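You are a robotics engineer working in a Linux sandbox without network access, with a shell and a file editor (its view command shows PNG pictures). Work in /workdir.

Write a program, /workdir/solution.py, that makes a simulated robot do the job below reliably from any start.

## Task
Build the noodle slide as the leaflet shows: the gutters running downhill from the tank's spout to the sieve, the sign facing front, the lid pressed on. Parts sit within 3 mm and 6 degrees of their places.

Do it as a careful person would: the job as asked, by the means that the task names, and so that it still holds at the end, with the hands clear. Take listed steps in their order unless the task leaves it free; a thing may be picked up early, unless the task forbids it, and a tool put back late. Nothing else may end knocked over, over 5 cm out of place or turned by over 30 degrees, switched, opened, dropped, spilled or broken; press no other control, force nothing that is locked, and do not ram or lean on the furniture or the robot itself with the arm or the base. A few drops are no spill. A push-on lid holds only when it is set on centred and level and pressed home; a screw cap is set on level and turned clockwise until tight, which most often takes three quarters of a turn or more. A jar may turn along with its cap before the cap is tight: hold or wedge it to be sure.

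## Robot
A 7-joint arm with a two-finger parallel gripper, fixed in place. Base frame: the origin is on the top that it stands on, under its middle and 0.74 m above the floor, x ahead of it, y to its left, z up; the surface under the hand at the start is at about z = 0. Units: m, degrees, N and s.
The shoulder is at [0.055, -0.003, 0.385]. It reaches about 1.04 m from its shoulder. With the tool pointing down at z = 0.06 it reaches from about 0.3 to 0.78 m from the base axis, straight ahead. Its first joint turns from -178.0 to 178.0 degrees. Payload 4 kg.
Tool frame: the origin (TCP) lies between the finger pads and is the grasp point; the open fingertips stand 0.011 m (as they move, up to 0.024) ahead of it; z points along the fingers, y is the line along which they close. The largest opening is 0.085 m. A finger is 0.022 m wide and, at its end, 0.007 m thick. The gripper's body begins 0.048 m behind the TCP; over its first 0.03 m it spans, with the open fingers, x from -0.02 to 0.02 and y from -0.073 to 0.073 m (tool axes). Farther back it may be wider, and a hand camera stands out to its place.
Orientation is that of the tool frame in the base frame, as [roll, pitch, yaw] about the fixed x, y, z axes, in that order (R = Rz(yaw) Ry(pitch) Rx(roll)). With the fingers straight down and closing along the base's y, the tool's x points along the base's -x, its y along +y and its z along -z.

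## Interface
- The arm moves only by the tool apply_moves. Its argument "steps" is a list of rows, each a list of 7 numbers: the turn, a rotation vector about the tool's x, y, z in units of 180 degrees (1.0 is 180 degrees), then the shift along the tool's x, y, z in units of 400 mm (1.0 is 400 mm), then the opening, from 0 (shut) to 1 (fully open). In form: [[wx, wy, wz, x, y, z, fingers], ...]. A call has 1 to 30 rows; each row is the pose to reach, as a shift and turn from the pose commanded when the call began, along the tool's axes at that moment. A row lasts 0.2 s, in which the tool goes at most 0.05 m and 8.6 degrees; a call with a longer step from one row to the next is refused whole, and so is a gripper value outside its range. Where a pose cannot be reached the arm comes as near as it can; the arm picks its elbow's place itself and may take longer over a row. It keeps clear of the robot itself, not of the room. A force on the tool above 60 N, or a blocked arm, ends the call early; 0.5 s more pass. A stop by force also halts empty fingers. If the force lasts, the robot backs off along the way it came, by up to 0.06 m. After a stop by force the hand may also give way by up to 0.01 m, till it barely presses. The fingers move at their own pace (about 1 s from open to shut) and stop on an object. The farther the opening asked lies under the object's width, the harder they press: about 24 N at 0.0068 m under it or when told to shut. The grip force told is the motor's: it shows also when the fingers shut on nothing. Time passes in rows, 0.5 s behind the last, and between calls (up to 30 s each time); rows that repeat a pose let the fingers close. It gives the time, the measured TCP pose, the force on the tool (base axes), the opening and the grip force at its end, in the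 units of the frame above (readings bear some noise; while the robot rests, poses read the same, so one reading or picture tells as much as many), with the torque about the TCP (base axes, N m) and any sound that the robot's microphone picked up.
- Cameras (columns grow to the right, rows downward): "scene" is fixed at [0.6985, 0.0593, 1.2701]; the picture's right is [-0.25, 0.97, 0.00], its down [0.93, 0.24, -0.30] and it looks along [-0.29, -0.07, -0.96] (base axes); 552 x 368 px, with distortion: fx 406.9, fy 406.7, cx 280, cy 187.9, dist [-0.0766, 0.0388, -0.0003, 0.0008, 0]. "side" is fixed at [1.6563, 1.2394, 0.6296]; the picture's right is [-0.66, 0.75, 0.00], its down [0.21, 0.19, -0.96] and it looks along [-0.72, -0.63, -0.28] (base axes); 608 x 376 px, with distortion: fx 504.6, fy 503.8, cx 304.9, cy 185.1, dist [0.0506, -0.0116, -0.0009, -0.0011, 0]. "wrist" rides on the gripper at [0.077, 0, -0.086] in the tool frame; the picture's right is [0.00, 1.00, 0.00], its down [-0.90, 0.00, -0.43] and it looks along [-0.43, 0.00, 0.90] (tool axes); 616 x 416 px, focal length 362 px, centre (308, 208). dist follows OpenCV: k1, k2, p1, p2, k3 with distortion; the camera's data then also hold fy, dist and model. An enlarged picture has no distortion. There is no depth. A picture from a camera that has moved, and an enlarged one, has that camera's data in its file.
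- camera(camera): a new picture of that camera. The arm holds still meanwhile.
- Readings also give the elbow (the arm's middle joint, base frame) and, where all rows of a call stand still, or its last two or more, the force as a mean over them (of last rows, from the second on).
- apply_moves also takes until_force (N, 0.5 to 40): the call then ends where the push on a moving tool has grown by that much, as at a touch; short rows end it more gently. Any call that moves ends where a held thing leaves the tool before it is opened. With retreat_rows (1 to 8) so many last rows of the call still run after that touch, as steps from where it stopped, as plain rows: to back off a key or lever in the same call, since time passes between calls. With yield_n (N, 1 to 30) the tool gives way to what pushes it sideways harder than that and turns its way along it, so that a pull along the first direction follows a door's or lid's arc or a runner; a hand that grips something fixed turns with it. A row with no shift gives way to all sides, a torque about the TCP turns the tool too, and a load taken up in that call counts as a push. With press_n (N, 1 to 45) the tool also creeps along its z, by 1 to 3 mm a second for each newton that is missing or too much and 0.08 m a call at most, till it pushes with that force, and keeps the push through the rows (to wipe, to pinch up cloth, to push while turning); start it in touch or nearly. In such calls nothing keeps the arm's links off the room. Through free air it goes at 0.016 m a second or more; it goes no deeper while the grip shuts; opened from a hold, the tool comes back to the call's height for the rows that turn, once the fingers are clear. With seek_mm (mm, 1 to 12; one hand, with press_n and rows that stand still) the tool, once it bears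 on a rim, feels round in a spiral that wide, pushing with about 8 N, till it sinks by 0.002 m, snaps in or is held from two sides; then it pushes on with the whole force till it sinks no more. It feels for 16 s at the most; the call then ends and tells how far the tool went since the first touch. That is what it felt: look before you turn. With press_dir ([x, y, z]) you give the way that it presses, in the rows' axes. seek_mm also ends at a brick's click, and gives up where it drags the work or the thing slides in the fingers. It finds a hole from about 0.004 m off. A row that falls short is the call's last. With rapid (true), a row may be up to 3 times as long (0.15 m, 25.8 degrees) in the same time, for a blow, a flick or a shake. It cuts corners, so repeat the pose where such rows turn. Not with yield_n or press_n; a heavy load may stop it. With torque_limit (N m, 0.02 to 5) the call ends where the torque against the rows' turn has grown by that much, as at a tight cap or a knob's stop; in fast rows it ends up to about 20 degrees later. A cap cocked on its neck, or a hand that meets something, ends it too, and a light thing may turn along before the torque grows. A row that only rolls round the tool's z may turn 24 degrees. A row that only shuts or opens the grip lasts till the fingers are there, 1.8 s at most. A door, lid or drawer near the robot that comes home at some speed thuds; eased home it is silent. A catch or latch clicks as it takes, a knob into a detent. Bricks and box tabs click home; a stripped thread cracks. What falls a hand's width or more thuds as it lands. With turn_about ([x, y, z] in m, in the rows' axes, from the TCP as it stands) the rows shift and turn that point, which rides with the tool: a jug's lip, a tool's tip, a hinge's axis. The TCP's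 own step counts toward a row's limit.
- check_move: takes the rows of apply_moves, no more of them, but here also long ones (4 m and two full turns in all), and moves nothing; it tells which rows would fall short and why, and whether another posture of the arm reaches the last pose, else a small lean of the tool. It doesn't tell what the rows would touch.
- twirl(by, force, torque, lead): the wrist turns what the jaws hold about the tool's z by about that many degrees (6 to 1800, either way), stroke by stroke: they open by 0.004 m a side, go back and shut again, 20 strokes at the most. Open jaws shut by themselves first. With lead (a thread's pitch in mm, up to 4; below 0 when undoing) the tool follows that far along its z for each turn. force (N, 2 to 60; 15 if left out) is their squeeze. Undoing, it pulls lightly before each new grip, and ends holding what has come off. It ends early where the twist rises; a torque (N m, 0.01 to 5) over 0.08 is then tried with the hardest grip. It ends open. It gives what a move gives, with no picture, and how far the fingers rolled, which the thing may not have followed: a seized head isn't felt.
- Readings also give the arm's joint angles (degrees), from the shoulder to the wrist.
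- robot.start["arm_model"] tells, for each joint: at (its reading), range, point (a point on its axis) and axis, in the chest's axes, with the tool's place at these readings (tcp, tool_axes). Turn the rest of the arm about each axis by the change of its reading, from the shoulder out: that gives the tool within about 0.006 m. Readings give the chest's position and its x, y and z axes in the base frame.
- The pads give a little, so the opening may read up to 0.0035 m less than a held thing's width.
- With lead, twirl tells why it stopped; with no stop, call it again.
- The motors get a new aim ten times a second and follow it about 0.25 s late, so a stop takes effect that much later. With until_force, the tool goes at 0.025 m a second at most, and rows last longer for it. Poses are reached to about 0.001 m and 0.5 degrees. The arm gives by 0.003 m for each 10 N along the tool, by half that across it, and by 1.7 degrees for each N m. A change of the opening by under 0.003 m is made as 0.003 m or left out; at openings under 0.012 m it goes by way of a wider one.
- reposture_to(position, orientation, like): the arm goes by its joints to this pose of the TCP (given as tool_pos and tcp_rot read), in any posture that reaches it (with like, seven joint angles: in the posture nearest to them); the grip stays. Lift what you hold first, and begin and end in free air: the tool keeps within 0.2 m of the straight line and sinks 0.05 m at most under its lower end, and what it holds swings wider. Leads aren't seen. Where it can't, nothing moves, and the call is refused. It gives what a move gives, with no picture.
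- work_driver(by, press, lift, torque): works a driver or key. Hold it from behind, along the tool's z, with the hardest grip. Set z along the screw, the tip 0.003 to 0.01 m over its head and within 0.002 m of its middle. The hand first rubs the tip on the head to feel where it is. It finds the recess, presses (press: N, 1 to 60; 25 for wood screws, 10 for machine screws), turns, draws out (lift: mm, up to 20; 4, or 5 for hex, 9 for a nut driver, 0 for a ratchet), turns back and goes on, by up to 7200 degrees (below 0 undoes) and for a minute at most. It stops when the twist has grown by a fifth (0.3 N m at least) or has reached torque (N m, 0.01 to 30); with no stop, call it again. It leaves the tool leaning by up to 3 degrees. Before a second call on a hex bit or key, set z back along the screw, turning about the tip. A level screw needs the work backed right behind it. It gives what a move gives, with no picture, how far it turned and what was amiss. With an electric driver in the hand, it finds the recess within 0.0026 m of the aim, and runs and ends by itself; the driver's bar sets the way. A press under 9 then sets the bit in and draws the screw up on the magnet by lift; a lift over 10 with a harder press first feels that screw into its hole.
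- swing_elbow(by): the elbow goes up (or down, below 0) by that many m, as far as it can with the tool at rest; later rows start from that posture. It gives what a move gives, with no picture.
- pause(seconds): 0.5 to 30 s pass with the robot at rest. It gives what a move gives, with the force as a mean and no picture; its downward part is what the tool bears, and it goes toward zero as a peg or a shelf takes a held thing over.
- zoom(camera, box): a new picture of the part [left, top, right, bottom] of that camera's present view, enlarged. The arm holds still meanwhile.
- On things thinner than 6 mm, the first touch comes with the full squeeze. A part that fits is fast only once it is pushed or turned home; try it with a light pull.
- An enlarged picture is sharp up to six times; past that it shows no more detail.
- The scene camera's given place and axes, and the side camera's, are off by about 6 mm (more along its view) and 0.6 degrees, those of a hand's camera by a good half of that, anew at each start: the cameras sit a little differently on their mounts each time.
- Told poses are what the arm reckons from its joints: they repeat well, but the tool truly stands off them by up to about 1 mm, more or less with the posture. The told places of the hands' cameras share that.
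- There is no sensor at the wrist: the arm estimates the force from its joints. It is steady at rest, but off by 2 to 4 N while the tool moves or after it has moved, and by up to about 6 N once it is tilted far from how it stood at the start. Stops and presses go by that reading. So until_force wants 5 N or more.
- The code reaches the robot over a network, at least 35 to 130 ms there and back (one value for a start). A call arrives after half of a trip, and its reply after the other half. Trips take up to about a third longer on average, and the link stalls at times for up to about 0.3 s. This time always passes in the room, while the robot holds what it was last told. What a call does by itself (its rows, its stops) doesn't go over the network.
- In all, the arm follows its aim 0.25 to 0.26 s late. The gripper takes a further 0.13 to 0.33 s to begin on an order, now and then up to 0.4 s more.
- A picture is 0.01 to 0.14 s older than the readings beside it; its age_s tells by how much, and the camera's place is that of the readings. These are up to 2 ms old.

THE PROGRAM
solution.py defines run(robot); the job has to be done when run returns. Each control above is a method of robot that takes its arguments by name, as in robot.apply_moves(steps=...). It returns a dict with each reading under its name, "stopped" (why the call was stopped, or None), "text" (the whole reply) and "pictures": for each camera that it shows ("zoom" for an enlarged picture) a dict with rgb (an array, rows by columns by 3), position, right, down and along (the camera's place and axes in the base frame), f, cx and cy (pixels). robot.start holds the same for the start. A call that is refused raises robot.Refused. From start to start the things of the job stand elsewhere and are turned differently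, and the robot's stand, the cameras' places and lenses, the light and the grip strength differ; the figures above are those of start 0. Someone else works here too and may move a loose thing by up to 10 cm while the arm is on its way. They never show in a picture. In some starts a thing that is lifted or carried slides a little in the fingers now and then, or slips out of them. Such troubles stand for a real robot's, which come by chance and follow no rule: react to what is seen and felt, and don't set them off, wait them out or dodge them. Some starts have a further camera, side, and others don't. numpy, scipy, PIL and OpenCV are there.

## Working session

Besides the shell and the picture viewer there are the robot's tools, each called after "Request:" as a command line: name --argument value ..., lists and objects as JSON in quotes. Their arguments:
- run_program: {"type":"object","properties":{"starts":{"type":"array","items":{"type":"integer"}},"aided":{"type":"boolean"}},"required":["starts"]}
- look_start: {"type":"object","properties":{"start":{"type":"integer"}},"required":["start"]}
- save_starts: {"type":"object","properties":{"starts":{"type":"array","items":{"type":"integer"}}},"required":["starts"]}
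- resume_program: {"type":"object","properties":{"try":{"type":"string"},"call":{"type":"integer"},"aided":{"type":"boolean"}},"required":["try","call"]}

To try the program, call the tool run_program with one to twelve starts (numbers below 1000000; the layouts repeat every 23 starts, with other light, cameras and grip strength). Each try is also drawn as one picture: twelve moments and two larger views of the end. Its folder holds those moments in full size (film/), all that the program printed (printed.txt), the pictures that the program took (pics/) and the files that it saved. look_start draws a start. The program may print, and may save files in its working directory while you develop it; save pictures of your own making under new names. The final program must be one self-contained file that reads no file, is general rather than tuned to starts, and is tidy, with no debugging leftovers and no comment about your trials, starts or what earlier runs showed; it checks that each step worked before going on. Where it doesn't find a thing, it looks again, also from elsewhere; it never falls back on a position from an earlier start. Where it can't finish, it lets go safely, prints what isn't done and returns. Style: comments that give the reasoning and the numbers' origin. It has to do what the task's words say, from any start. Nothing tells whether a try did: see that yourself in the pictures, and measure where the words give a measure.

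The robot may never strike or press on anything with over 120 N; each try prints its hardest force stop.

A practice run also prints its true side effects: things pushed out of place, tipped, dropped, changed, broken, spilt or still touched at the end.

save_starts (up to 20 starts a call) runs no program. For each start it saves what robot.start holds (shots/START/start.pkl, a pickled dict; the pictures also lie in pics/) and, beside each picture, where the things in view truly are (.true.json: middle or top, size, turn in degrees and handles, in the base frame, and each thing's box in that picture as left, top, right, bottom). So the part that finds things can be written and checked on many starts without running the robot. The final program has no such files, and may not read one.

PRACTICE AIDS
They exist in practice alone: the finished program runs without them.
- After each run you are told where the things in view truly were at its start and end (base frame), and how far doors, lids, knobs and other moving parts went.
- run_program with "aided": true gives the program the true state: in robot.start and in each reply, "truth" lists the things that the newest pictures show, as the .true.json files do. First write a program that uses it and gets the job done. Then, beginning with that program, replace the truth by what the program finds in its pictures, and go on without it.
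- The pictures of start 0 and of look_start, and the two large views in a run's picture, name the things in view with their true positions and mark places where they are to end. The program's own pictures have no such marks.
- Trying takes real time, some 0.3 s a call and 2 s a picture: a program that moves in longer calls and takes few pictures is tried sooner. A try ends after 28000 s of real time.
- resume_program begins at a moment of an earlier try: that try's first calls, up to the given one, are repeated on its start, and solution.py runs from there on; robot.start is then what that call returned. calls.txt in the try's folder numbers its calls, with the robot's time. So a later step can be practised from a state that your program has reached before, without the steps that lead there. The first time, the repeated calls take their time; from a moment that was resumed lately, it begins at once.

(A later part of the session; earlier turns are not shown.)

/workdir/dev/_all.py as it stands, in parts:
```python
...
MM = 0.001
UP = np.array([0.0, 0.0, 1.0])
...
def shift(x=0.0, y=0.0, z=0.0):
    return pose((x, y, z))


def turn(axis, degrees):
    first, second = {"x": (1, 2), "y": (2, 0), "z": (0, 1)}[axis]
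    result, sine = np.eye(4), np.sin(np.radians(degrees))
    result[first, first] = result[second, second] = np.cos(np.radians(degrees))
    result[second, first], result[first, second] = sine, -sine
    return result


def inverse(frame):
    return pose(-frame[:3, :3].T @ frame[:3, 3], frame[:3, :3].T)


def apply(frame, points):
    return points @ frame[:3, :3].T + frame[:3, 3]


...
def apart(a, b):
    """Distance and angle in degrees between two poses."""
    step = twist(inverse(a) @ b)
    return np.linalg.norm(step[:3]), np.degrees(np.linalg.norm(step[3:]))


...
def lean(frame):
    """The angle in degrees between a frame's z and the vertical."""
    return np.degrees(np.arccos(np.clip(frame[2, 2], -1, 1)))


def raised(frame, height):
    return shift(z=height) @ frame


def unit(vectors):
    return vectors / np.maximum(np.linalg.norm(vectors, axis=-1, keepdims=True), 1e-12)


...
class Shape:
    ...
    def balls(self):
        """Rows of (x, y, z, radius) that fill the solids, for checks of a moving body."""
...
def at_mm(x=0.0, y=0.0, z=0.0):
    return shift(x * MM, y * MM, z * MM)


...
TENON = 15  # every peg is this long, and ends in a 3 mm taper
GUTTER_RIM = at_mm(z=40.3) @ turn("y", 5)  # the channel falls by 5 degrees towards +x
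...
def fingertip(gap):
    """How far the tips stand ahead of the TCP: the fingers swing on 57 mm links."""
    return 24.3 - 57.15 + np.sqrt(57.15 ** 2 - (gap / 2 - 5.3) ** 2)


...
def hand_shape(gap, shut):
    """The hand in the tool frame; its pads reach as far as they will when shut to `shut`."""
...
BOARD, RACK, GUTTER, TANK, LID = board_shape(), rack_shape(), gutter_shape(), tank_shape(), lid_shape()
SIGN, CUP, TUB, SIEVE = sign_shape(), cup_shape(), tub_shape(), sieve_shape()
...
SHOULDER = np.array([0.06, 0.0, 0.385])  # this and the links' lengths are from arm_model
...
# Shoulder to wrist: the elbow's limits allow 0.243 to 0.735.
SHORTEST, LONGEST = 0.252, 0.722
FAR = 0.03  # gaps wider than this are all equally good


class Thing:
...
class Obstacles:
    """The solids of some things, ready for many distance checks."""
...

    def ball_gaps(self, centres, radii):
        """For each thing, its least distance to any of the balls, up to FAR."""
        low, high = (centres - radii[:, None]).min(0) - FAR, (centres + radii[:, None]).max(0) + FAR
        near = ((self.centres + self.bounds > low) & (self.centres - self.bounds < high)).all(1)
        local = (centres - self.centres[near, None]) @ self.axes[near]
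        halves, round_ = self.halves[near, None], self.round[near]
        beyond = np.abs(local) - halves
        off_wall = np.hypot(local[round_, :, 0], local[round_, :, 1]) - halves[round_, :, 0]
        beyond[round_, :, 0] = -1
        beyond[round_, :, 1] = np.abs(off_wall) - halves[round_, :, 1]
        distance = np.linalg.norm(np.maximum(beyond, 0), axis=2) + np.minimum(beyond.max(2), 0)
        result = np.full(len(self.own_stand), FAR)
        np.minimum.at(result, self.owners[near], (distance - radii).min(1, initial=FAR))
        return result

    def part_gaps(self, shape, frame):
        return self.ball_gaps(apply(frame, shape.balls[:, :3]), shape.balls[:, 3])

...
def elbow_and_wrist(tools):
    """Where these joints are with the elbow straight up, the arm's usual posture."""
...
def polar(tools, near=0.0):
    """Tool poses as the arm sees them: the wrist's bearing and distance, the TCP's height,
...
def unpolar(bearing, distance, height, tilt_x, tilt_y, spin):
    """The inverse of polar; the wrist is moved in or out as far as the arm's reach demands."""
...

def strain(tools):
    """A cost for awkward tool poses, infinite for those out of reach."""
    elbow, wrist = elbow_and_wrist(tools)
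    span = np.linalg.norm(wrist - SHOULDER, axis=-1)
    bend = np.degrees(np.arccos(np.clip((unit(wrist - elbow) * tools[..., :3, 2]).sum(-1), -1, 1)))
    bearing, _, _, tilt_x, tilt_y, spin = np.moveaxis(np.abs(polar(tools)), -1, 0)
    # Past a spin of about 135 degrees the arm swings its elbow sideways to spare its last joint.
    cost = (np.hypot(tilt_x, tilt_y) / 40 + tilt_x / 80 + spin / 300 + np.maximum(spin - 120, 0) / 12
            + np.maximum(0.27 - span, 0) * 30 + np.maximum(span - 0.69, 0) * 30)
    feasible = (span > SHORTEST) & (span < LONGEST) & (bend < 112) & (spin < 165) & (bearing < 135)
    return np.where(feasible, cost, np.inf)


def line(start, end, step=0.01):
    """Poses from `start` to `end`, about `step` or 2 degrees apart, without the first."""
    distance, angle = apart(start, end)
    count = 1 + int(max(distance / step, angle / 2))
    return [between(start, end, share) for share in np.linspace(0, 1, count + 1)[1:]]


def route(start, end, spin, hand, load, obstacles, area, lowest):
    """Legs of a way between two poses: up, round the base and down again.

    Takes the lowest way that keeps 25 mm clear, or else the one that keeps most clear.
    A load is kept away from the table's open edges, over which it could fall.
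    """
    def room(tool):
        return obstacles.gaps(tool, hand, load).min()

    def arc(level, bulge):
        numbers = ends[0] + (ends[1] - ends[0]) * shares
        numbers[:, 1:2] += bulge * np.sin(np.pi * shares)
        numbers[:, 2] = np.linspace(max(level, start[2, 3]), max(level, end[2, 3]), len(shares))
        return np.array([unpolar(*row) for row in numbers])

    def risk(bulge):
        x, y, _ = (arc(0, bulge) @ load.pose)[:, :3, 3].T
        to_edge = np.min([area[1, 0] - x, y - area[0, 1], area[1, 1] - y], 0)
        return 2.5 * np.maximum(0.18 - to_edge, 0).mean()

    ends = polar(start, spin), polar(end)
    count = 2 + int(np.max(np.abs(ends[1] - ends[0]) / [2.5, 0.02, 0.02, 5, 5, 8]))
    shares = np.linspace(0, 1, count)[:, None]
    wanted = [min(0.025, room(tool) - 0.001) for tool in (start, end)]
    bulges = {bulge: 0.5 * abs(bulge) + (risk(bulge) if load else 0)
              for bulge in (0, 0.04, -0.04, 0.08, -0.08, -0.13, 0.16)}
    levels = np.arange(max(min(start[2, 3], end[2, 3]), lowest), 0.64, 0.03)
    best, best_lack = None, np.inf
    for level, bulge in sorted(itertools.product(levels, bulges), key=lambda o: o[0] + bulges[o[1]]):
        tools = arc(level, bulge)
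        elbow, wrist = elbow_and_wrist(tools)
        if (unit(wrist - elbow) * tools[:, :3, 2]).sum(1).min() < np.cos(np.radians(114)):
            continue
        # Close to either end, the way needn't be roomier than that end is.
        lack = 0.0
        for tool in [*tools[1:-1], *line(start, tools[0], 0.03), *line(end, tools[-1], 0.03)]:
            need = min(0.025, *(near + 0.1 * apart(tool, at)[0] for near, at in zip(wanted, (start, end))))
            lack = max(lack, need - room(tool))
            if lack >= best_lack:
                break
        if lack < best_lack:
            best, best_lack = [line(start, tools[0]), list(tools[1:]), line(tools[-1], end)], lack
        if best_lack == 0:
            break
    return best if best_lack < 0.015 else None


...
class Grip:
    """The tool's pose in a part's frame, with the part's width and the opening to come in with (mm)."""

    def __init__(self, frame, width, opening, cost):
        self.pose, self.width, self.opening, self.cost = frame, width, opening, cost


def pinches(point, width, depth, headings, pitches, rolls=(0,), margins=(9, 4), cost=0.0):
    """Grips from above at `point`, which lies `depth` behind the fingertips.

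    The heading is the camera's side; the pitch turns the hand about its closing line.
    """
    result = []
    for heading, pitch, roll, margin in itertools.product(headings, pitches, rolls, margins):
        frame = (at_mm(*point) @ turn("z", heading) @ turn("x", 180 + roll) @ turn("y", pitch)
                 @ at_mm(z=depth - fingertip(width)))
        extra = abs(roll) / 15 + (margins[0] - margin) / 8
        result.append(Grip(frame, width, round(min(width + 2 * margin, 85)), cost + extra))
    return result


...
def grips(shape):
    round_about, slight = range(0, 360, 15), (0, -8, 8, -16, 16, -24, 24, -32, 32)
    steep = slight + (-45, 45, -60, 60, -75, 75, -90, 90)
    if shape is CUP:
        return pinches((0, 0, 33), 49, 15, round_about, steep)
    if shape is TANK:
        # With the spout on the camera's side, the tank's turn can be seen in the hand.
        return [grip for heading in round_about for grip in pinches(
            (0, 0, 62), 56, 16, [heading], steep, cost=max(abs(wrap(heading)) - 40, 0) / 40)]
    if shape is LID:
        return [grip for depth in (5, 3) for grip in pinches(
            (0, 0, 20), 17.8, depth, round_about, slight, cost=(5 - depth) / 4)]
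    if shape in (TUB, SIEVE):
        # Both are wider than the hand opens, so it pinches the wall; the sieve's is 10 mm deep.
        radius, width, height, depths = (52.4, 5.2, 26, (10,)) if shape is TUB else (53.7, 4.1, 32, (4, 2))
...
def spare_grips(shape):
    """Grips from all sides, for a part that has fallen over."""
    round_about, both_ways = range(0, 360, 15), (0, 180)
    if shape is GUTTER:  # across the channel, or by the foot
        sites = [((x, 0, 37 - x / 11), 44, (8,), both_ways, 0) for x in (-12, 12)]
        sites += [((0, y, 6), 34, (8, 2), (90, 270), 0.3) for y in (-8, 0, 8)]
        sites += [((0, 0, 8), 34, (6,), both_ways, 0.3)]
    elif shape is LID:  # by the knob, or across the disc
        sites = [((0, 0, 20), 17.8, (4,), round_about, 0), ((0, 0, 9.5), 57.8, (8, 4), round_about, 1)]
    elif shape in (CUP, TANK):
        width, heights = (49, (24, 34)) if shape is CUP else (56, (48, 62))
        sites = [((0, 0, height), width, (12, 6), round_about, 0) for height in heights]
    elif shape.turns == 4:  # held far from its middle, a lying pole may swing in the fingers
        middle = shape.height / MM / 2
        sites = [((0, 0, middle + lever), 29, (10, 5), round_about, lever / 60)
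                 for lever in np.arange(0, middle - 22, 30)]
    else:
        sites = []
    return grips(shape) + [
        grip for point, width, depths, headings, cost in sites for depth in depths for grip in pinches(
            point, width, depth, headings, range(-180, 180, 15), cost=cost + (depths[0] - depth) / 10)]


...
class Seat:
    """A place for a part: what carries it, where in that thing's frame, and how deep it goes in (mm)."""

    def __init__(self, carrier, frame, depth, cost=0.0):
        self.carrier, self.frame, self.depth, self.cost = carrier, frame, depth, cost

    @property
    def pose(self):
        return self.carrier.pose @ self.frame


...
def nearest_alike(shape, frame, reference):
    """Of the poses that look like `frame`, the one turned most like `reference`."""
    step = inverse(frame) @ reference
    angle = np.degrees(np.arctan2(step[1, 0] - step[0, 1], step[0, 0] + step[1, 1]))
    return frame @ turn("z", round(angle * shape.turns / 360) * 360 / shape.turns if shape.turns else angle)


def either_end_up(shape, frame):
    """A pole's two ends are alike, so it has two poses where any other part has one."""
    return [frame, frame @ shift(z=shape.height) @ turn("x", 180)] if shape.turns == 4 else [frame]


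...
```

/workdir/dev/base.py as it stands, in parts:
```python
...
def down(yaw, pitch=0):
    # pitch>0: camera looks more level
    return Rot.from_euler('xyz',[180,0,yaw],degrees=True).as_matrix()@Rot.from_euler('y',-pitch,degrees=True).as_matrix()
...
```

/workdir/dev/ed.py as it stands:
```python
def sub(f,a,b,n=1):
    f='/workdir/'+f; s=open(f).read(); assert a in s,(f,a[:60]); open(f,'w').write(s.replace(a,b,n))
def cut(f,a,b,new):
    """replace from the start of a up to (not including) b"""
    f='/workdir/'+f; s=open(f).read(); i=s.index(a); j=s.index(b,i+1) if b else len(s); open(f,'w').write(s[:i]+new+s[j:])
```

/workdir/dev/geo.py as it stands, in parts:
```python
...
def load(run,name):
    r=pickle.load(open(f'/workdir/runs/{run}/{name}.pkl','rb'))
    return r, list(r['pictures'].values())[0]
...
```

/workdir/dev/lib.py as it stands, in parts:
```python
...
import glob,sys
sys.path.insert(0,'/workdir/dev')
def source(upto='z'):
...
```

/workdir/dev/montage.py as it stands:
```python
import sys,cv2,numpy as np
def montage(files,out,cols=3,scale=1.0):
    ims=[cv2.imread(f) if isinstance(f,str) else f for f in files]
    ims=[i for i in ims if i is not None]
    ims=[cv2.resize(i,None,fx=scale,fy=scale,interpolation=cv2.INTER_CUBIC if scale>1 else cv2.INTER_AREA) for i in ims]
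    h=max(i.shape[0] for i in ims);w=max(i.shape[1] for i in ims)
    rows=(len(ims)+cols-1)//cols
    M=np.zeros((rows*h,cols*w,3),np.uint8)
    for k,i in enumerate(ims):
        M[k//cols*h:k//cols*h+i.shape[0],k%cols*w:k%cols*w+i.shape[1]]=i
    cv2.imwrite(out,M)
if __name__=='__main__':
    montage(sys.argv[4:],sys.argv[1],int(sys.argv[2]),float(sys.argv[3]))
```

View /workdir/runs/016_start1/film.png

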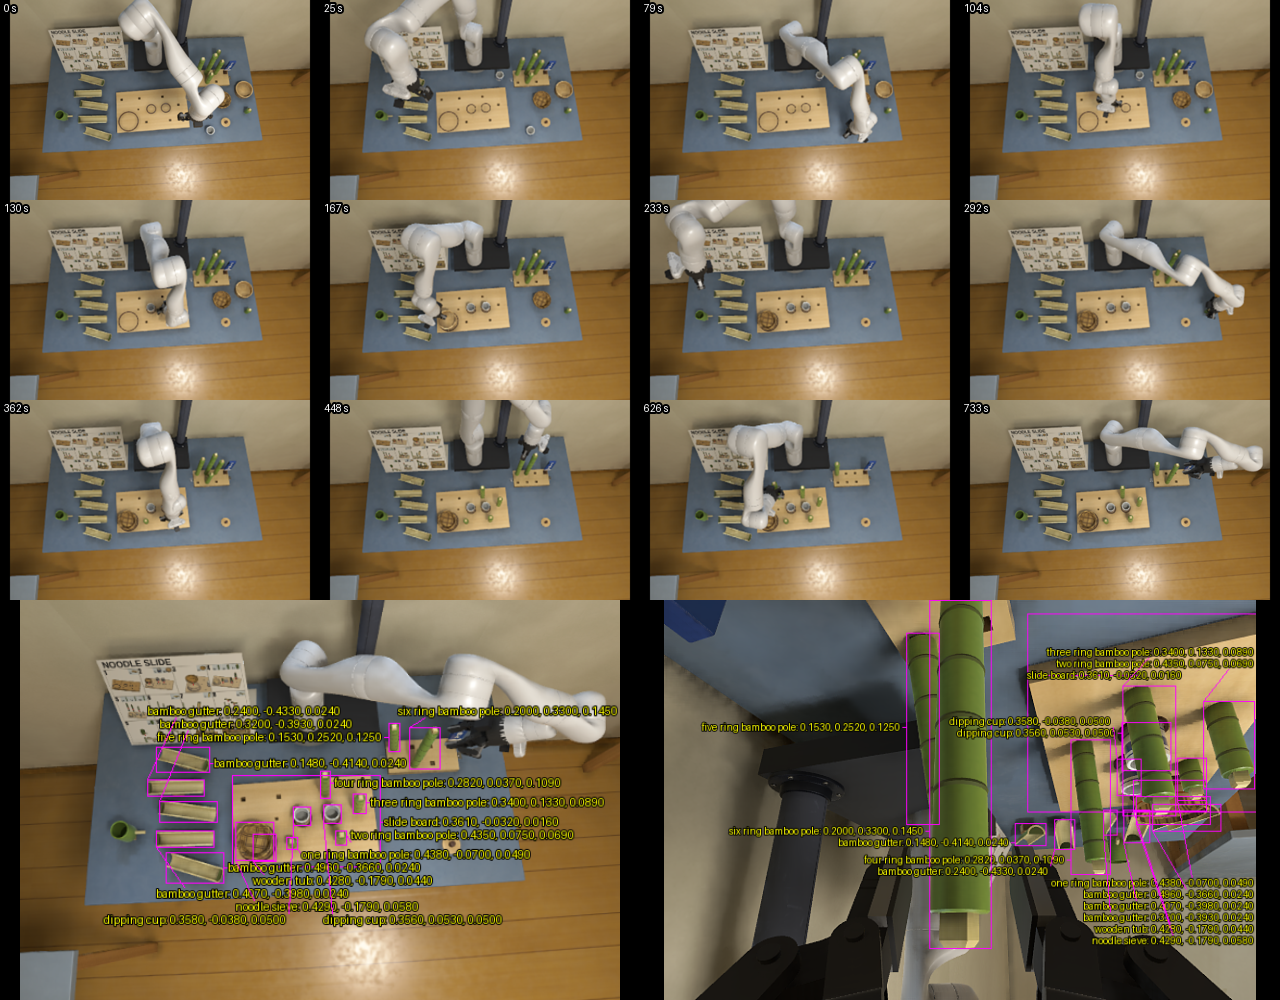

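```bash
cd /workdir && awk '/#241 /,/#254 /' runs/016_start1/log.txt | cut -c1-230; echo; awk '/#112 /,/#121 /' runs/016_start1/log.txt | cut -c1-200; python3 dev/rep.py a 016_start1 245 248 251 272 | tail -1
```

```text
  #241 camera 
   board [0.2 0.1 0.5 | -0.1 -0.0 0.1] agree 0.97 84
   refine 4-ring pole q=0.81 [-0.0 0.2 0.4 | 0.1 0.1 0.3]  TRUE-err [ 0.7 -0.3  0.2] yaw 0.6 tilt 0
STEP 5-ring pole in its hole cpu 37
 PICK 5-ring pole [139.7 270.1 7.3 | 0.0 0.0 0.8] opening 47 polar [ 73.48   0.28   0.22   0.04  -0.02 -12.72]
  #242 t=442.4 n=3  [0.3062, 0.0376, 0.2533] F [-1.3, -1.2, -0.4] gap 0.0476 q [ -3  18 -12 121   2  58  -9]  
  #243 t=445.4 n=12  [0.1394, 0.2701, 0.2919] F [-0.5, -1.0, -0.3] gap 0.0476 q [ 38   8 -40 124   7  50 -21]  
  #244 t=446.8 n=4  [0.14, 0.27, 0.2919] F [-0.5, -1.0, -0.2] gap 0.0476 q [ 37   8 -40 124   7  50 -21]  
   at [0.1 0.0 -0.9 | 0.0 -0.2 -0.1]
  #245 camera 
   refine 5-ring pole q=0.74 [0.1 -0.1 0.1 | -0.0 -0.0 -0.2]  TRUE-err [-0.2  0.  -0.2] yaw 0.6 tilt 0
  #246 t=448.5 n=4  [0.1401, 0.2704, 0.2924] F [-1.3, -0.8, -0.3] gap 0.0476 q [ 37   8 -40 123   7  50 -21]  
   at [0.3 0.4 -0.5 | 0.0 -0.1 0.1]
  #247 t=452.6 n=17 {'until_force': 8} [0.1398, 0.2701, 0.2175] F [-0.6, 0.3, 1.2] gap 0.0476 q [ 46  19 -34 131  19  35 -34]  
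   feel False left [-0.0 0.1 -0.4 | 0.0 -0.1 0.1]
  #248 camera 
   refine 5-ring pole q=0.79 [0.0 0.2 0.0 | 0.0 0.1 -0.5]  TRUE-err [-0.   0.2 -0.1] yaw 0.1 tilt 0
  #249 t=454.8 n=3  [0.1399, 0.2703, 0.2178] F [-0.4, 0.3, 1.4] gap 0.0288 q [ 46  19 -34 131  19  35 -34]  
  #250 t=456.6 n=6  [0.14, 0.2706, 0.2483] F [-0.9, -0.8, 1.0] gap 0.0281 q [ 42  14 -38 128  14  41 -28]  
   at [0.2 0.5 0.5 | 0.1 -0.1 0.1]
 PUT 5-ring pole on board 4
  #251 camera 
   refine 5-ring pole q=0.30 [-1.0 -1.9 0.2 | -0.5 0.3 0.0]  TRUE-err [-0.3 -0.1 30.6] yaw 3.1 tilt 0
   refine 5-ring pole q=0.79 [0.6 0.9 -30.6 | 0.3 -0.3 -3.6]  TRUE-err [-0.3  0.1  0. ] yaw -0.5 tilt 0
  #252 t=459.4 n=20  [0.1788, 0.1499, 0.2585] F [-0.5, -0.3, 0.2] gap 0.0 q [ 20  -1 -29 140  -1  41  -7] stopped in row 7: the held thing left th 
!! TROUBLE in travel it has slipped out of the fingers
  #253 pause 
 STOCK
  #254 t=465.4 n=8  [0.1787, 0.1492, 0.4396] F [-1.0, -0.2, 0.4] gap 0.0 q [ 19 -18 -20 113  -6  84   3]  

  #112 t=211.5 n=4  [0.4435, -0.1265, 0.1221] F [-1.4, -0.9, 0.0] gap 0.0028 q [-18  39   1 114   0  28   4]  
   at [0.4 0.4 -1.1 | 0.0 0.1 0.0]
  #113 camera 
   refine sieve q=0.83 [0.1 0.1 0.1 | 0.0 -0.0 -1.3]  TRUE-err [0.7 0.2 0.7] yaw 0.0 tilt 1
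   refine tub q=0.74 [-0.0 0.0 1.0 | -0.2 0.5 1.1]  TRUE-err [0.3 1.  2.6] yaw 0.0 tilt 0
   board [-0.2 0.4 0.1 | 0.0 0.1 -0.0] agree 0.74 339
  #114 t=213.1 n=4  [0.4425, -0.1267, 0.1228] F [-2.0, -0.8, 0.5] gap 0.0028 q [-17  39   1 113   1  29   4]  
   at [-0.2 -0.4 -0.8 | -0.1 0.1 -0.0]
  #115 camera 
   refine sieve q=0.85 [0.0 0.0 0.0 | -0.0 -0.0 -1.2]  TRUE-err [0.4 0.5 0.9] yaw 0.0 tilt 2
   refine tub q=0.77 [0.1 0.1 0.7 | 0.1 0.1 0.8]  TRUE-err [0.3 0.8 3.1] yaw 0.0 tilt 0
   board [-0.4 0.3 -0.1 | 0.1 0.1 -0.0] agree 0.76 335
  #116 t=214.9 n=4  [0.4423, -0.1259, 0.1237] F [-1.7, -0.7, -0.9] gap 0.0028 q [-18  39   0 114   1  29   5]  
   at [0.2 0.4 -0.5 | 0.2 -0.1 0.1]
  #117 t=219.2 n=22 {'until_force': 8} [0.4425, -0.1257, 0.0948] F [-2.0, 0.1, 2.5] gap 0.0028 q [-17  43   1 114   1  25   5] stopped in row 19: the force on the tool 
   feel True left [0.4 0.6 10.6 | 0.1 -0.1 0.1]
  #118 t=220.8 n=3  [0.4425, -0.1268, 0.0945] F [-1.6, 0.0, 1.2] gap 0.012 q [-18  43   0 114   1  25   5]  
  #119 t=223.2 n=9  [0.4443, -0.1262, 0.1694] F [-1.4, -1.1, -0.4] gap 0.012 q [-18  33   0 112   1  36   5]  
   at [-0.1 -0.2 -0.3 | 0.0 -0.2 0.0]
  #120 camera 
   refine tub q=0.75 [-0.2 0.3 0.4 | -0.4 1.0 0.1]  TRUE-err [0.7 1.1 3.6] yaw 0.0 tilt 0
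   board [-0.1 0.1 -0.1 | 0.0 0.0 -0.0] agree 0.79 367
   refine sieve q=0.82 [0.8 -0.8 -2.9 | 0.8 -2.3 -0.4]  TRUE-err [0.3 0.2 0.6] yaw 0.0 tilt 0
!! TROUBLE in put it isn't in its place
  #121 pause 
```

View /workdir/view/a.png

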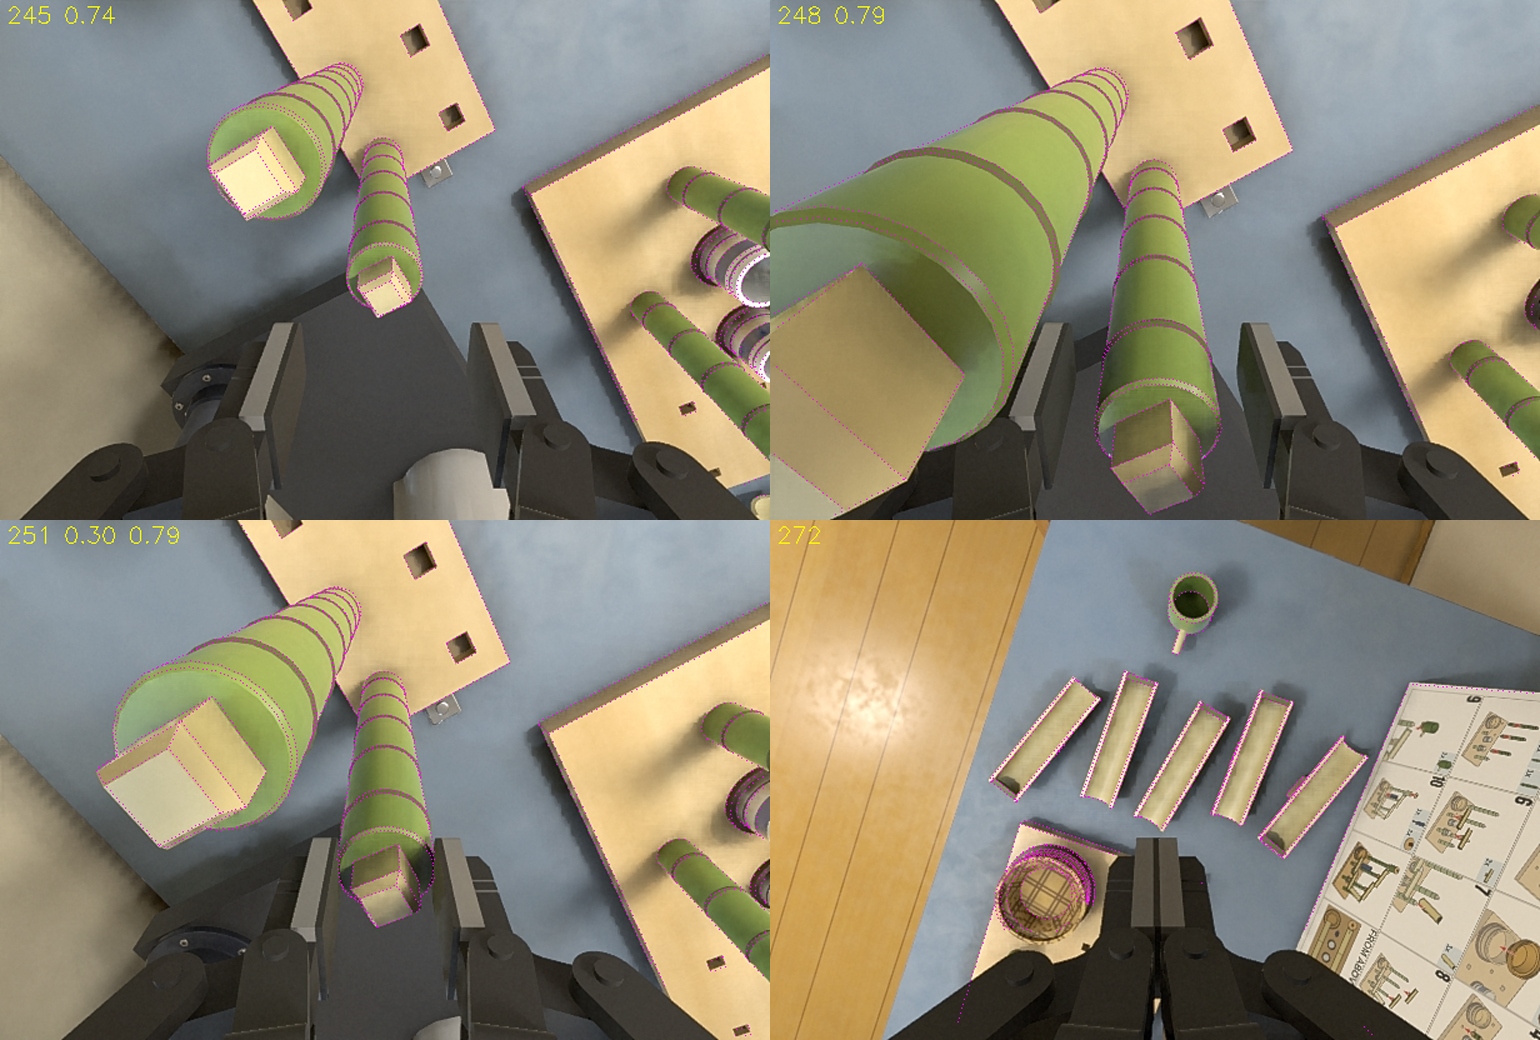

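```bash
cd /workdir && cp -r src src_old && cat > src/d_grips.py <<'EOF'


# ---------------------------------------------------------------------- grips

HOVER = 0.075  # backed off this far, the hand has its grasp point mid-picture
# The corners of the camera, the wrist and the fingertips: one of them is first to meet the table.
HAND_CORNERS = np.array([[103, 0, -77], [-59, 0, -79], [10, 0, 20], [-10, 0, 20]]) * MM


class Grip:
    """The tool's pose in a part's frame, with the part's width and the opening to come in with (mm)."""

    def __init__(self, frame, width, opening, cost=0.0):
        self.pose, self.width, self.opening, self.cost = frame, width, opening, cost

    @property
    def hand(self):
        return hand_shape(self.opening, round(self.width))


def pinches(point, width, depth, headings, pitches, rolls=(0,), margins=(9, 4), cost=0.0):
    """Grips from above at `point`, which lies `depth` behind the fingertips.

    The heading is the camera's side; the pitch turns the hand about its closing line.
    """
    result = []
    for heading, pitch, roll, margin in itertools.product(headings, pitches, rolls, margins):
        frame = (at_mm(*point) @ turn("z", heading) @ turn("x", 180 + roll) @ turn("y", pitch)
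                 @ at_mm(z=depth - fingertip(width)))
        extra = abs(roll) / 15 + (margins[0] - margin) / 6
        result.append(Grip(frame, width, round(min(width + 2 * margin, 85)), cost + extra))
    return result


def top_grips(shape):
    """Grips for a part that stands upright, without those that its symmetry gives."""
    slight = (0, -8, 8, -16, 16, -24, 24, -32, 32)
    steep = slight + (-45, 45, -60, 60, -75, 75, -90, 90)
    if shape is CUP:
        return pinches((0, 0, 33), 49, 15, [0], steep)
    if shape is TANK:
        # With the spout on the camera's side, the tank's turn can be seen in the hand.
        return [grip for heading in range(-180, 180, 15) for grip in pinches(
            (0, 0, 62), 56, 16, [heading], steep, cost=max(abs(heading) - 40, 0) / 40)]
    if shape is LID:
        return [grip for depth in (5, 3) for grip in pinches(
            (0, 0, 20), 17.8, depth, [0], slight, cost=(5 - depth) / 4)]
    if shape in (TUB, SIEVE):
        # Both are wider than the hand opens, so it pinches the wall; the sieve's is 10 mm deep.
        radius, width, height, depths = (52.4, 5.2, 26, [10]) if shape is TUB else (53.7, 4.1, 32, [4, 2])
        return [grip for depth in depths for grip in pinches(
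            (radius, 0, height), width, depth, (90, -90), slight, margins=(7, 4), cost=(depths[0] - depth) / 4)]
    if shape is GUTTER:
        # Taken a little towards the camera's end, that end stays in the picture.
        return [grip for side in (1, -1) for grip in pinches(
            apply(GUTTER_RIM, np.array([side * 12 * MM, 0, 0])) / MM, 44, 15, [90 - side * 90], slight,
            rolls=(0, -8, 8, -16, 16, -24, 24), margins=(7, 3))]
    if shape is SIGN:
        sites = itertools.product(((152, 0), (120, 0.3), (90, 0.6)), (14, 6, 3), ((39.8, 90), (11, 0)))
        return [grip for (height, cost), depth, (width, heading) in sites for grip in pinches(
            (0, 0, height), width, depth, [heading], range(-105, 106, 15), cost=cost + (14 - depth) / 20)]
    return [grip for depth in (16, 9) for grip in pinches(
        (0, 0, shape.height / MM - TENON - 17), 29, depth, range(0, 90, 15), steep, cost=(16 - depth) / 10)]


def side_grips(shape):
    """Grips from all sides, for a part that has fallen over."""
    if shape is GUTTER:  # across the channel, or by the foot
        sites = [((x, 0, 37 - x / 11), 44, [8], (0, 180), 0) for x in (-12, 12)]
        sites += [((0, y, z), 34, (8, 2), (90, 270), 0.3) for y in (-10, 0, 10) for z in (3, 6)]
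        sites += [((0, 0, 8), 34, [6], (0, 180), 0.3)]
    elif shape is LID:  # by the knob, or across the disc
        sites = [((0, 0, 20), 17.8, [4], [0], 0)] + [((0, 0, z), 57.8, (8, 4), [0], 1) for z in (9.5, 14)]
    elif shape is SIEVE:  # across its bottom
        sites = [((0, 0, 5), 77, (8, 4), [0], 1)]
    elif shape is CUP:
        sites = [((0, 0, height), 49, (12, 6), [0], 0) for height in (14, 24, 34)]
    elif shape is TANK:
        sites = [((0, 0, height), 56, (12, 6), range(0, 360, 15), 0) for height in (48, 62)]
    elif shape.turns == 4:  # held far from its middle, a lying pole may swing in the fingers
        middle = shape.height / MM / 2
        sites = [((0, 0, middle + lever), 29, (10, 5), range(0, 90, 15), lever / 60)
                 for lever in np.arange(0, middle - 22, 30)]
    else:
        sites = []
    return [grip for point, width, depths, headings, cost in sites for depth in depths for grip in pinches(
        point, width, depth, headings, range(-180, 180, 15), cost=0.3 + cost + (depths[0] - depth) / 10)]


@functools.cache
def grips(shape, upright):
    """The grips for which the open hand can slide over the part without touching it."""
    part = Obstacles([Thing(shape)])
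    return [grip for grip in top_grips(shape) + ([] if upright else side_grips(shape))
            if all(part.part_gaps(grip.hand, grip.pose @ shift(z=-back))[0] > 0.5 * MM
                   for back in (0, 0.02, 0.045, HOVER))]


def either_end_up(shape, frame):
    """A pole's two ends are alike, so it has two poses where any other part has one."""
    return [frame, frame @ shift(z=shape.height) @ turn("x", 180)] if shape.turns == 4 else [frame]


@functools.cache
def symmetries(shape):
    """The turns that bring a part onto itself; for a round part, one every 15 degrees."""
    count = shape.turns or 24
    return np.array([end @ turn("z", 360 * step / count)
                     for end in either_end_up(shape, np.eye(4)) for step in range(count)])


def nearest_alike(shape, frame, reference):
    """Of the poses that look like `frame`, the one turned most like `reference`."""
    frame = max(either_end_up(shape, frame), key=lambda end: end[:3, 2] @ reference[:3, 2])
    step = inverse(frame) @ reference
    angle = np.degrees(np.arctan2(step[1, 0] - step[0, 1], step[0, 0] + step[1, 1]))
    return frame @ turn("z", round(angle * shape.turns / 360) * 360 / shape.turns if shape.turns else angle)


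def reach(tools):
    """The strain at these grasp poses and on the way in; infinite where the hand is in the table."""
    above = ((tools[..., 2, :3] @ HAND_CORNERS.T).min(-1) + tools[..., 2, 3] > 0) & (tools[..., 2, 2] < 0.3)
    costs = np.full(above.shape, np.inf)
    if above.any():
        costs[above] = np.maximum(strain(tools[above]), strain(tools[above] @ shift(z=-HOVER)))
    return costs


def crowding(tool, grip, obstacles):
    """A cost for how close the hand comes to things on its way in to `tool`, and up from there."""
    gaps, back = 0.02, tool @ shift(z=-HOVER)
    for frame in (tool, tool @ shift(z=-0.02), tool @ shift(z=-0.045), back, raised(tool, 0.03),
                  raised(tool, 0.08), raised(back, 0.08)):
        gaps = np.minimum(gaps, obstacles.gaps(frame, grip.hand))
        if gaps.min() < 0.5 * MM:
            return np.inf
    return (3 * (1 - gaps / 0.02) ** 3).sum()


class Seat:
    """A place for a part: what carries it, where in that thing's frame, and how deep it goes in (mm).

    A part that is let go leaning comes to rest in another seat, `rest`.
    """

    def __init__(self, carrier, frame, depth=0, cost=0.0, rest=None):
        self.carrier, self.frame, self.depth, self.cost = carrier, frame, depth, cost
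        self.rest = rest or self

    @property
    def pose(self):
        return self.carrier.pose @ self.frame


def plan(shape, choices, start, goals, stops, obstacles, shunned):
    """The cheapest way to bring a part from `start` (None: it is held) to one of the goals.

    It may be put down at up to two of the stops for a new grip. Returns the cost, the first grip, the
    first seat and the part's turn in that seat; or None. Reach is cheap to judge and clearance is
    not, so clearance is worked out only along the way that is best on what is known so far.
    """
    seats = [Seat(Thing(shape), np.eye(4) if start is None else start, cost=np.inf), *goals, *stops]
    rests, arrived = [seats.index(seat.rest) for seat in seats], [seat in goals for seat in seats]
    seat_costs, grip_costs = (np.array([each.cost for each in group]) for group in (seats, choices))
    holds = symmetries(shape) @ np.array([grip.pose for grip in choices])[:, None]
    costs = np.array([reach(seat.pose @ holds) for seat in seats])  # by seat, grip and symmetry
    known = np.zeros(costs.shape, bool)
    if start is None:
        costs[0], known[0] = 0, True
    least = costs.min(2)
    while True:
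        # Backwards from the goals: for each grip the best seat, then for each seat the best grip.
        ahead, tables = np.full(len(seats), np.inf), []
        for _ in range(3 if stops else 1):
            putting = least + (np.where(arrived, 0, ahead) + seat_costs)[:, None]
            taking = least[rests] + grip_costs + putting.min(0)
            ahead = taking.min(1)
            tables.append((taking.argmin(1), putting.argmin(0)))
        if ahead[0] == np.inf:
            return None
        at, way = 0, []
        for best_grip, best_seat in reversed(tables):
            if not arrived[at]:
                which = best_grip[at]
                way += [(row, which, costs[row, which].argmin()) for row in (rests[at], best_seat[which])]
                at = best_seat[which]
        if all(known[entry] for entry in way):
            (_, which, first), (at, _, second) = way[:2]
            grip = Grip(holds[which, first], choices[which].width, choices[which].opening)
            return ahead[0], grip, seats[at], symmetries(shape)[second] @ inverse(symmetries(shape)[first])
        at, which, variant = entry = next(entry for entry in way if not known[entry])
        tool = seats[at].pose @ holds[which, variant]
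        costs[entry] += crowding(tool, choices[which], obstacles) + 1.5 * sum(
            distance < 0.04 and angle < 25 for distance, angle in (apart(tool, other) for other in shunned))
        known[entry], least[at, which] = True, costs[at, which].min()
EOF
cat > /tmp/e1.py <<'EOF'
import sys; sys.path.insert(0,'/workdir/dev')
from ed import *
cut('src/c_space.py','    def ball_gaps','    def part_gaps','''    def distances(self, centres, margin):
        """From each solid within `margin` of the points to each point, and whose those solids are."""
        low, high = centres.min(0) - margin, centres.max(0) + margin
        near = ((self.centres + self.bounds > low) & (self.centres - self.bounds < high)).all(1)
        local = (centres - self.centres[near, None]) @ self.axes[near]
        halves, round_ = self.halves[near, None], self.round[near]
        beyond = np.abs(local) - halves
        off_wall = np.hypot(local[round_, :, 0], local[round_, :, 1]) - halves[round_, :, 0]
        beyond[round_, :, 0] = -1
        beyond[round_, :, 1] = np.abs(off_wall) - halves[round_, :, 1]
        return np.linalg.norm(np.maximum(beyond, 0), axis=2) + np.minimum(beyond.max(2), 0), self.owners[near]

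    def ball_gaps(self, centres, radii):
        """For each thing, its least distance to any of the balls, up to FAR."""
        distances, owners = self.distances(centres, radii.max() + FAR)
        result = np.full(len(self.own_stand), FAR)
        np.minimum.at(result, owners, (distances - radii).min(1, initial=FAR))
        return result

    def overlap(self, thing):
        """The share of a thing that lies inside these."""
        return (self.distances(apply(thing.pose, thing.shape.balls[:, :3]), 0)[0] < 0).any(0).mean()

''')
cut('src/c_space.py','def strain','def line','''def stretch_and_bend(tools):
    """The distance from shoulder to wrist, and the angle between forearm and tool."""
    elbow, wrist = elbow_and_wrist(tools)
    cosine = np.clip((unit(wrist - elbow) * tools[..., :3, 2]).sum(-1), -1, 1)
    return np.linalg.norm(wrist - SHOULDER, axis=-1), np.degrees(np.arccos(cosine))


def strain(tools):
    """A cost for awkward tool poses, infinite for those out of reach."""
    span, bend = stretch_and_bend(tools)
    bearing, _, _, tilt_x, tilt_y, spin = np.moveaxis(np.abs(polar(tools)), -1, 0)
    # Past a spin of about 135 degrees the arm swings its elbow sideways to spare its last joint.
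    cost = (np.hypot(tilt_x, tilt_y) / 40 + tilt_x / 80 + spin / 300 + np.maximum(spin - 120, 0) / 12
            + np.maximum(0.27 - span, 0) * 30 + np.maximum(span - 0.69, 0) * 30)
    feasible = (span > SHORTEST) & (span < LONGEST) & (bend < MOST_BEND - 4) & (spin < 165) & (bearing < 135)
    return np.where(feasible, cost, np.inf)


def straightened(tool, share):
    """The tool turned about its TCP by this share of the way to pointing straight down."""
    hinge = unit(np.cross(tool[:3, 2], -UP)) * np.radians(180 - lean(tool)) * share
    return pose(tool[:3, 3], Rotation.from_rotvec(hinge).as_matrix() @ tool[:3, :3])


''')
sub('src/c_space.py','SHORTEST, LONGEST = 0.252, 0.722\n','SHORTEST, LONGEST = 0.252, 0.722\nMOST_BEND = 116  # of the wrist, whose joint stops at 120 degrees\n')
cut('src/c_space.py','def route',None,'''def route(start, end, spin, hand, load, obstacles, area, lowest):
    """Legs of a way between two poses: up, round the base and down again.

    Takes the lowest way that keeps 25 mm clear, or else the one that keeps most clear.
    A load is kept away from the table's open edges, over which it could fall.
    """
    def room(tool):
        return obstacles.gaps(tool, hand, load).min()

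    def arc(level, bulge, upright):
        first, last = polar(straightened(start, upright), spin), polar(straightened(end, upright))
        count = 2 + int(np.max(np.abs(last - first) / [2.5, 0.02, 0.02, 5, 5, 8]))
        shares = np.linspace(0, 1, count)[:, None]
        numbers = first + (last - first) * shares
        numbers[:, 1:2] += bulge * np.sin(np.pi * shares)
        numbers[:, 2] = np.linspace(max(level, start[2, 3]), max(level, end[2, 3]), count)
        return np.array([unpolar(*row) for row in numbers])

    def risk(bulge):
        x, y, _ = (arc(0, bulge, 0) @ load.pose)[:, :3, 3].T
        to_edge = np.min([area[1, 0] - x, y - area[0, 1], area[1, 1] - y], 0)
        return 2.5 * np.maximum(0.18 - to_edge, 0).mean()

    wanted = [min(0.025, room(tool) - 0.001) for tool in (start, end)]
    bulges = {bulge: 0.5 * abs(bulge) + (risk(bulge) if load else 0)
              for bulge in (0, 0.04, -0.04, 0.08, -0.08, -0.13, 0.16)}
    levels = np.arange(max(min(start[2, 3], end[2, 3]), lowest), 0.64, 0.03)
    # A hand that is tilted far may have to be set upright on its way up, and tilted on its way down.
    uprights = (0, 0.5, 1) if min(lean(start), lean(end)) < 150 else (0,)
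    best, best_lack = None, 0.015
    for level, bulge, upright in sorted(itertools.product(levels, bulges, uprights),
                                        key=lambda way: way[0] + bulges[way[1]] + 0.08 * way[2]):
        tools = arc(level, bulge, upright)
        passed = np.array([*tools[1:-1], *line(start, tools[0], 0.03), *line(end, tools[-1], 0.03)])
        span, bend = stretch_and_bend(passed)
        if span.min() < SHORTEST - 0.005 or span.max() > LONGEST + 0.005 or bend.max() > MOST_BEND:
            continue
        # Close to either end, the way needn't be roomier than that end is.
        lack = 0.0
        for tool in passed:
            need = min(0.025, *(near + 0.1 * apart(tool, at)[0] for near, at in zip(wanted, (start, end))))
            lack = max(lack, need - room(tool))
            if lack >= best_lack:
                break
        if lack < best_lack:
            best, best_lack = [line(start, tools[0]), list(tools[1:]), line(tools[-1], end)], lack
        if best_lack == 0:
            break
    return best
''')
EOF
python3 /tmp/e1.py; sed -n 1,30p dev/vis.py; sed -n 1,30p dev/lib.py
```

```text
from t_plan import *
from montage import montage
import _all
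def tool_of(r): return pose(r['tool_pos'],Rotation.from_euler('xyz',r['tcp_rot'],degrees=True).as_matrix())
def load_views(run,names,n,mount=None):
    st=pickle.load(open(f'/workdir/shots/{n}/start.pkl','rb')); mount=np.eye(4) if mount is None else mount
    m=inverse(View(st['pictures']['wrist'],None,mount).told)@tool_of(st); out=[]
    for k in names:
        if not glob.glob(f'/workdir/runs/{run}/{k}.pkl'): continue
        p=list(pickle.load(open(f'/workdir/runs/{run}/{k}.pkl','rb'))['pictures'].values())[0]
        v=View(p,None,mount); v.hand=Thing(hand_shape(85,85),v.told@m); v.rgb=p['rgb']; out.append(v)
    return out
SETS=[(f'010_start{n}',[f's{k}' for k in range(6)],n) for n in (4,5,6,7,8,10)]+[(f'007_start{n}','right mid left left2 c1 c2 c3 c4'.split(),n) for n in range(4)]
def draw(v,things,scene=None,scale=1,gamma=0.8):
    im=(255*(v.rgb[:,:,::-1]/255.)**gamma).astype(np.uint8); im=cv2.resize(im,None,fx=scale,fy=scale,interpolation=cv2.INTER_CUBIC)
    for t in things:
        for u in outline(v,t,scene or things,3)[1]*scale: im[int(u[1]),int(u[0])]=(255,0,255)
    return im
def table_tone0(views):
    T=[]
    for v in views:
        g=v.grid(8); rays=np.concatenate([(g-v.centre)/v.focal,np.ones(g.shape[:2]+(1,))],-1)@v.camera[:3,:3].T
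        X=v.camera[:3,3]-rays*(v.camera[2,3]/rays[...,2:]); r=np.linalg.norm(X[...,:2]-SHOULDER[:2],axis=-1)
        T.append(v.tones[4::8,4::8][(r>.25)&(r<.55)&(X[...,0]>.1)&(g[...,1]<260)])
    T=np.concatenate(T); return np.median(T[T[:,0]<np.percentile(T[:,0],40)],0)
"""Loads the source sections into one namespace for offline work."""
import glob,sys
sys.path.insert(0,'/workdir/dev')
def source(upto='z'):
    return ''.join(open(f).read() for f in sorted(glob.glob('/workdir/src/*.py')) if f.split('/')[-1][0]<=upto)
open('/workdir/dev/_all.py','w').write(source())
from _all import *
import pickle,json,time
np.set_printoptions(precision=4,suppress=True,linewidth=170)
```

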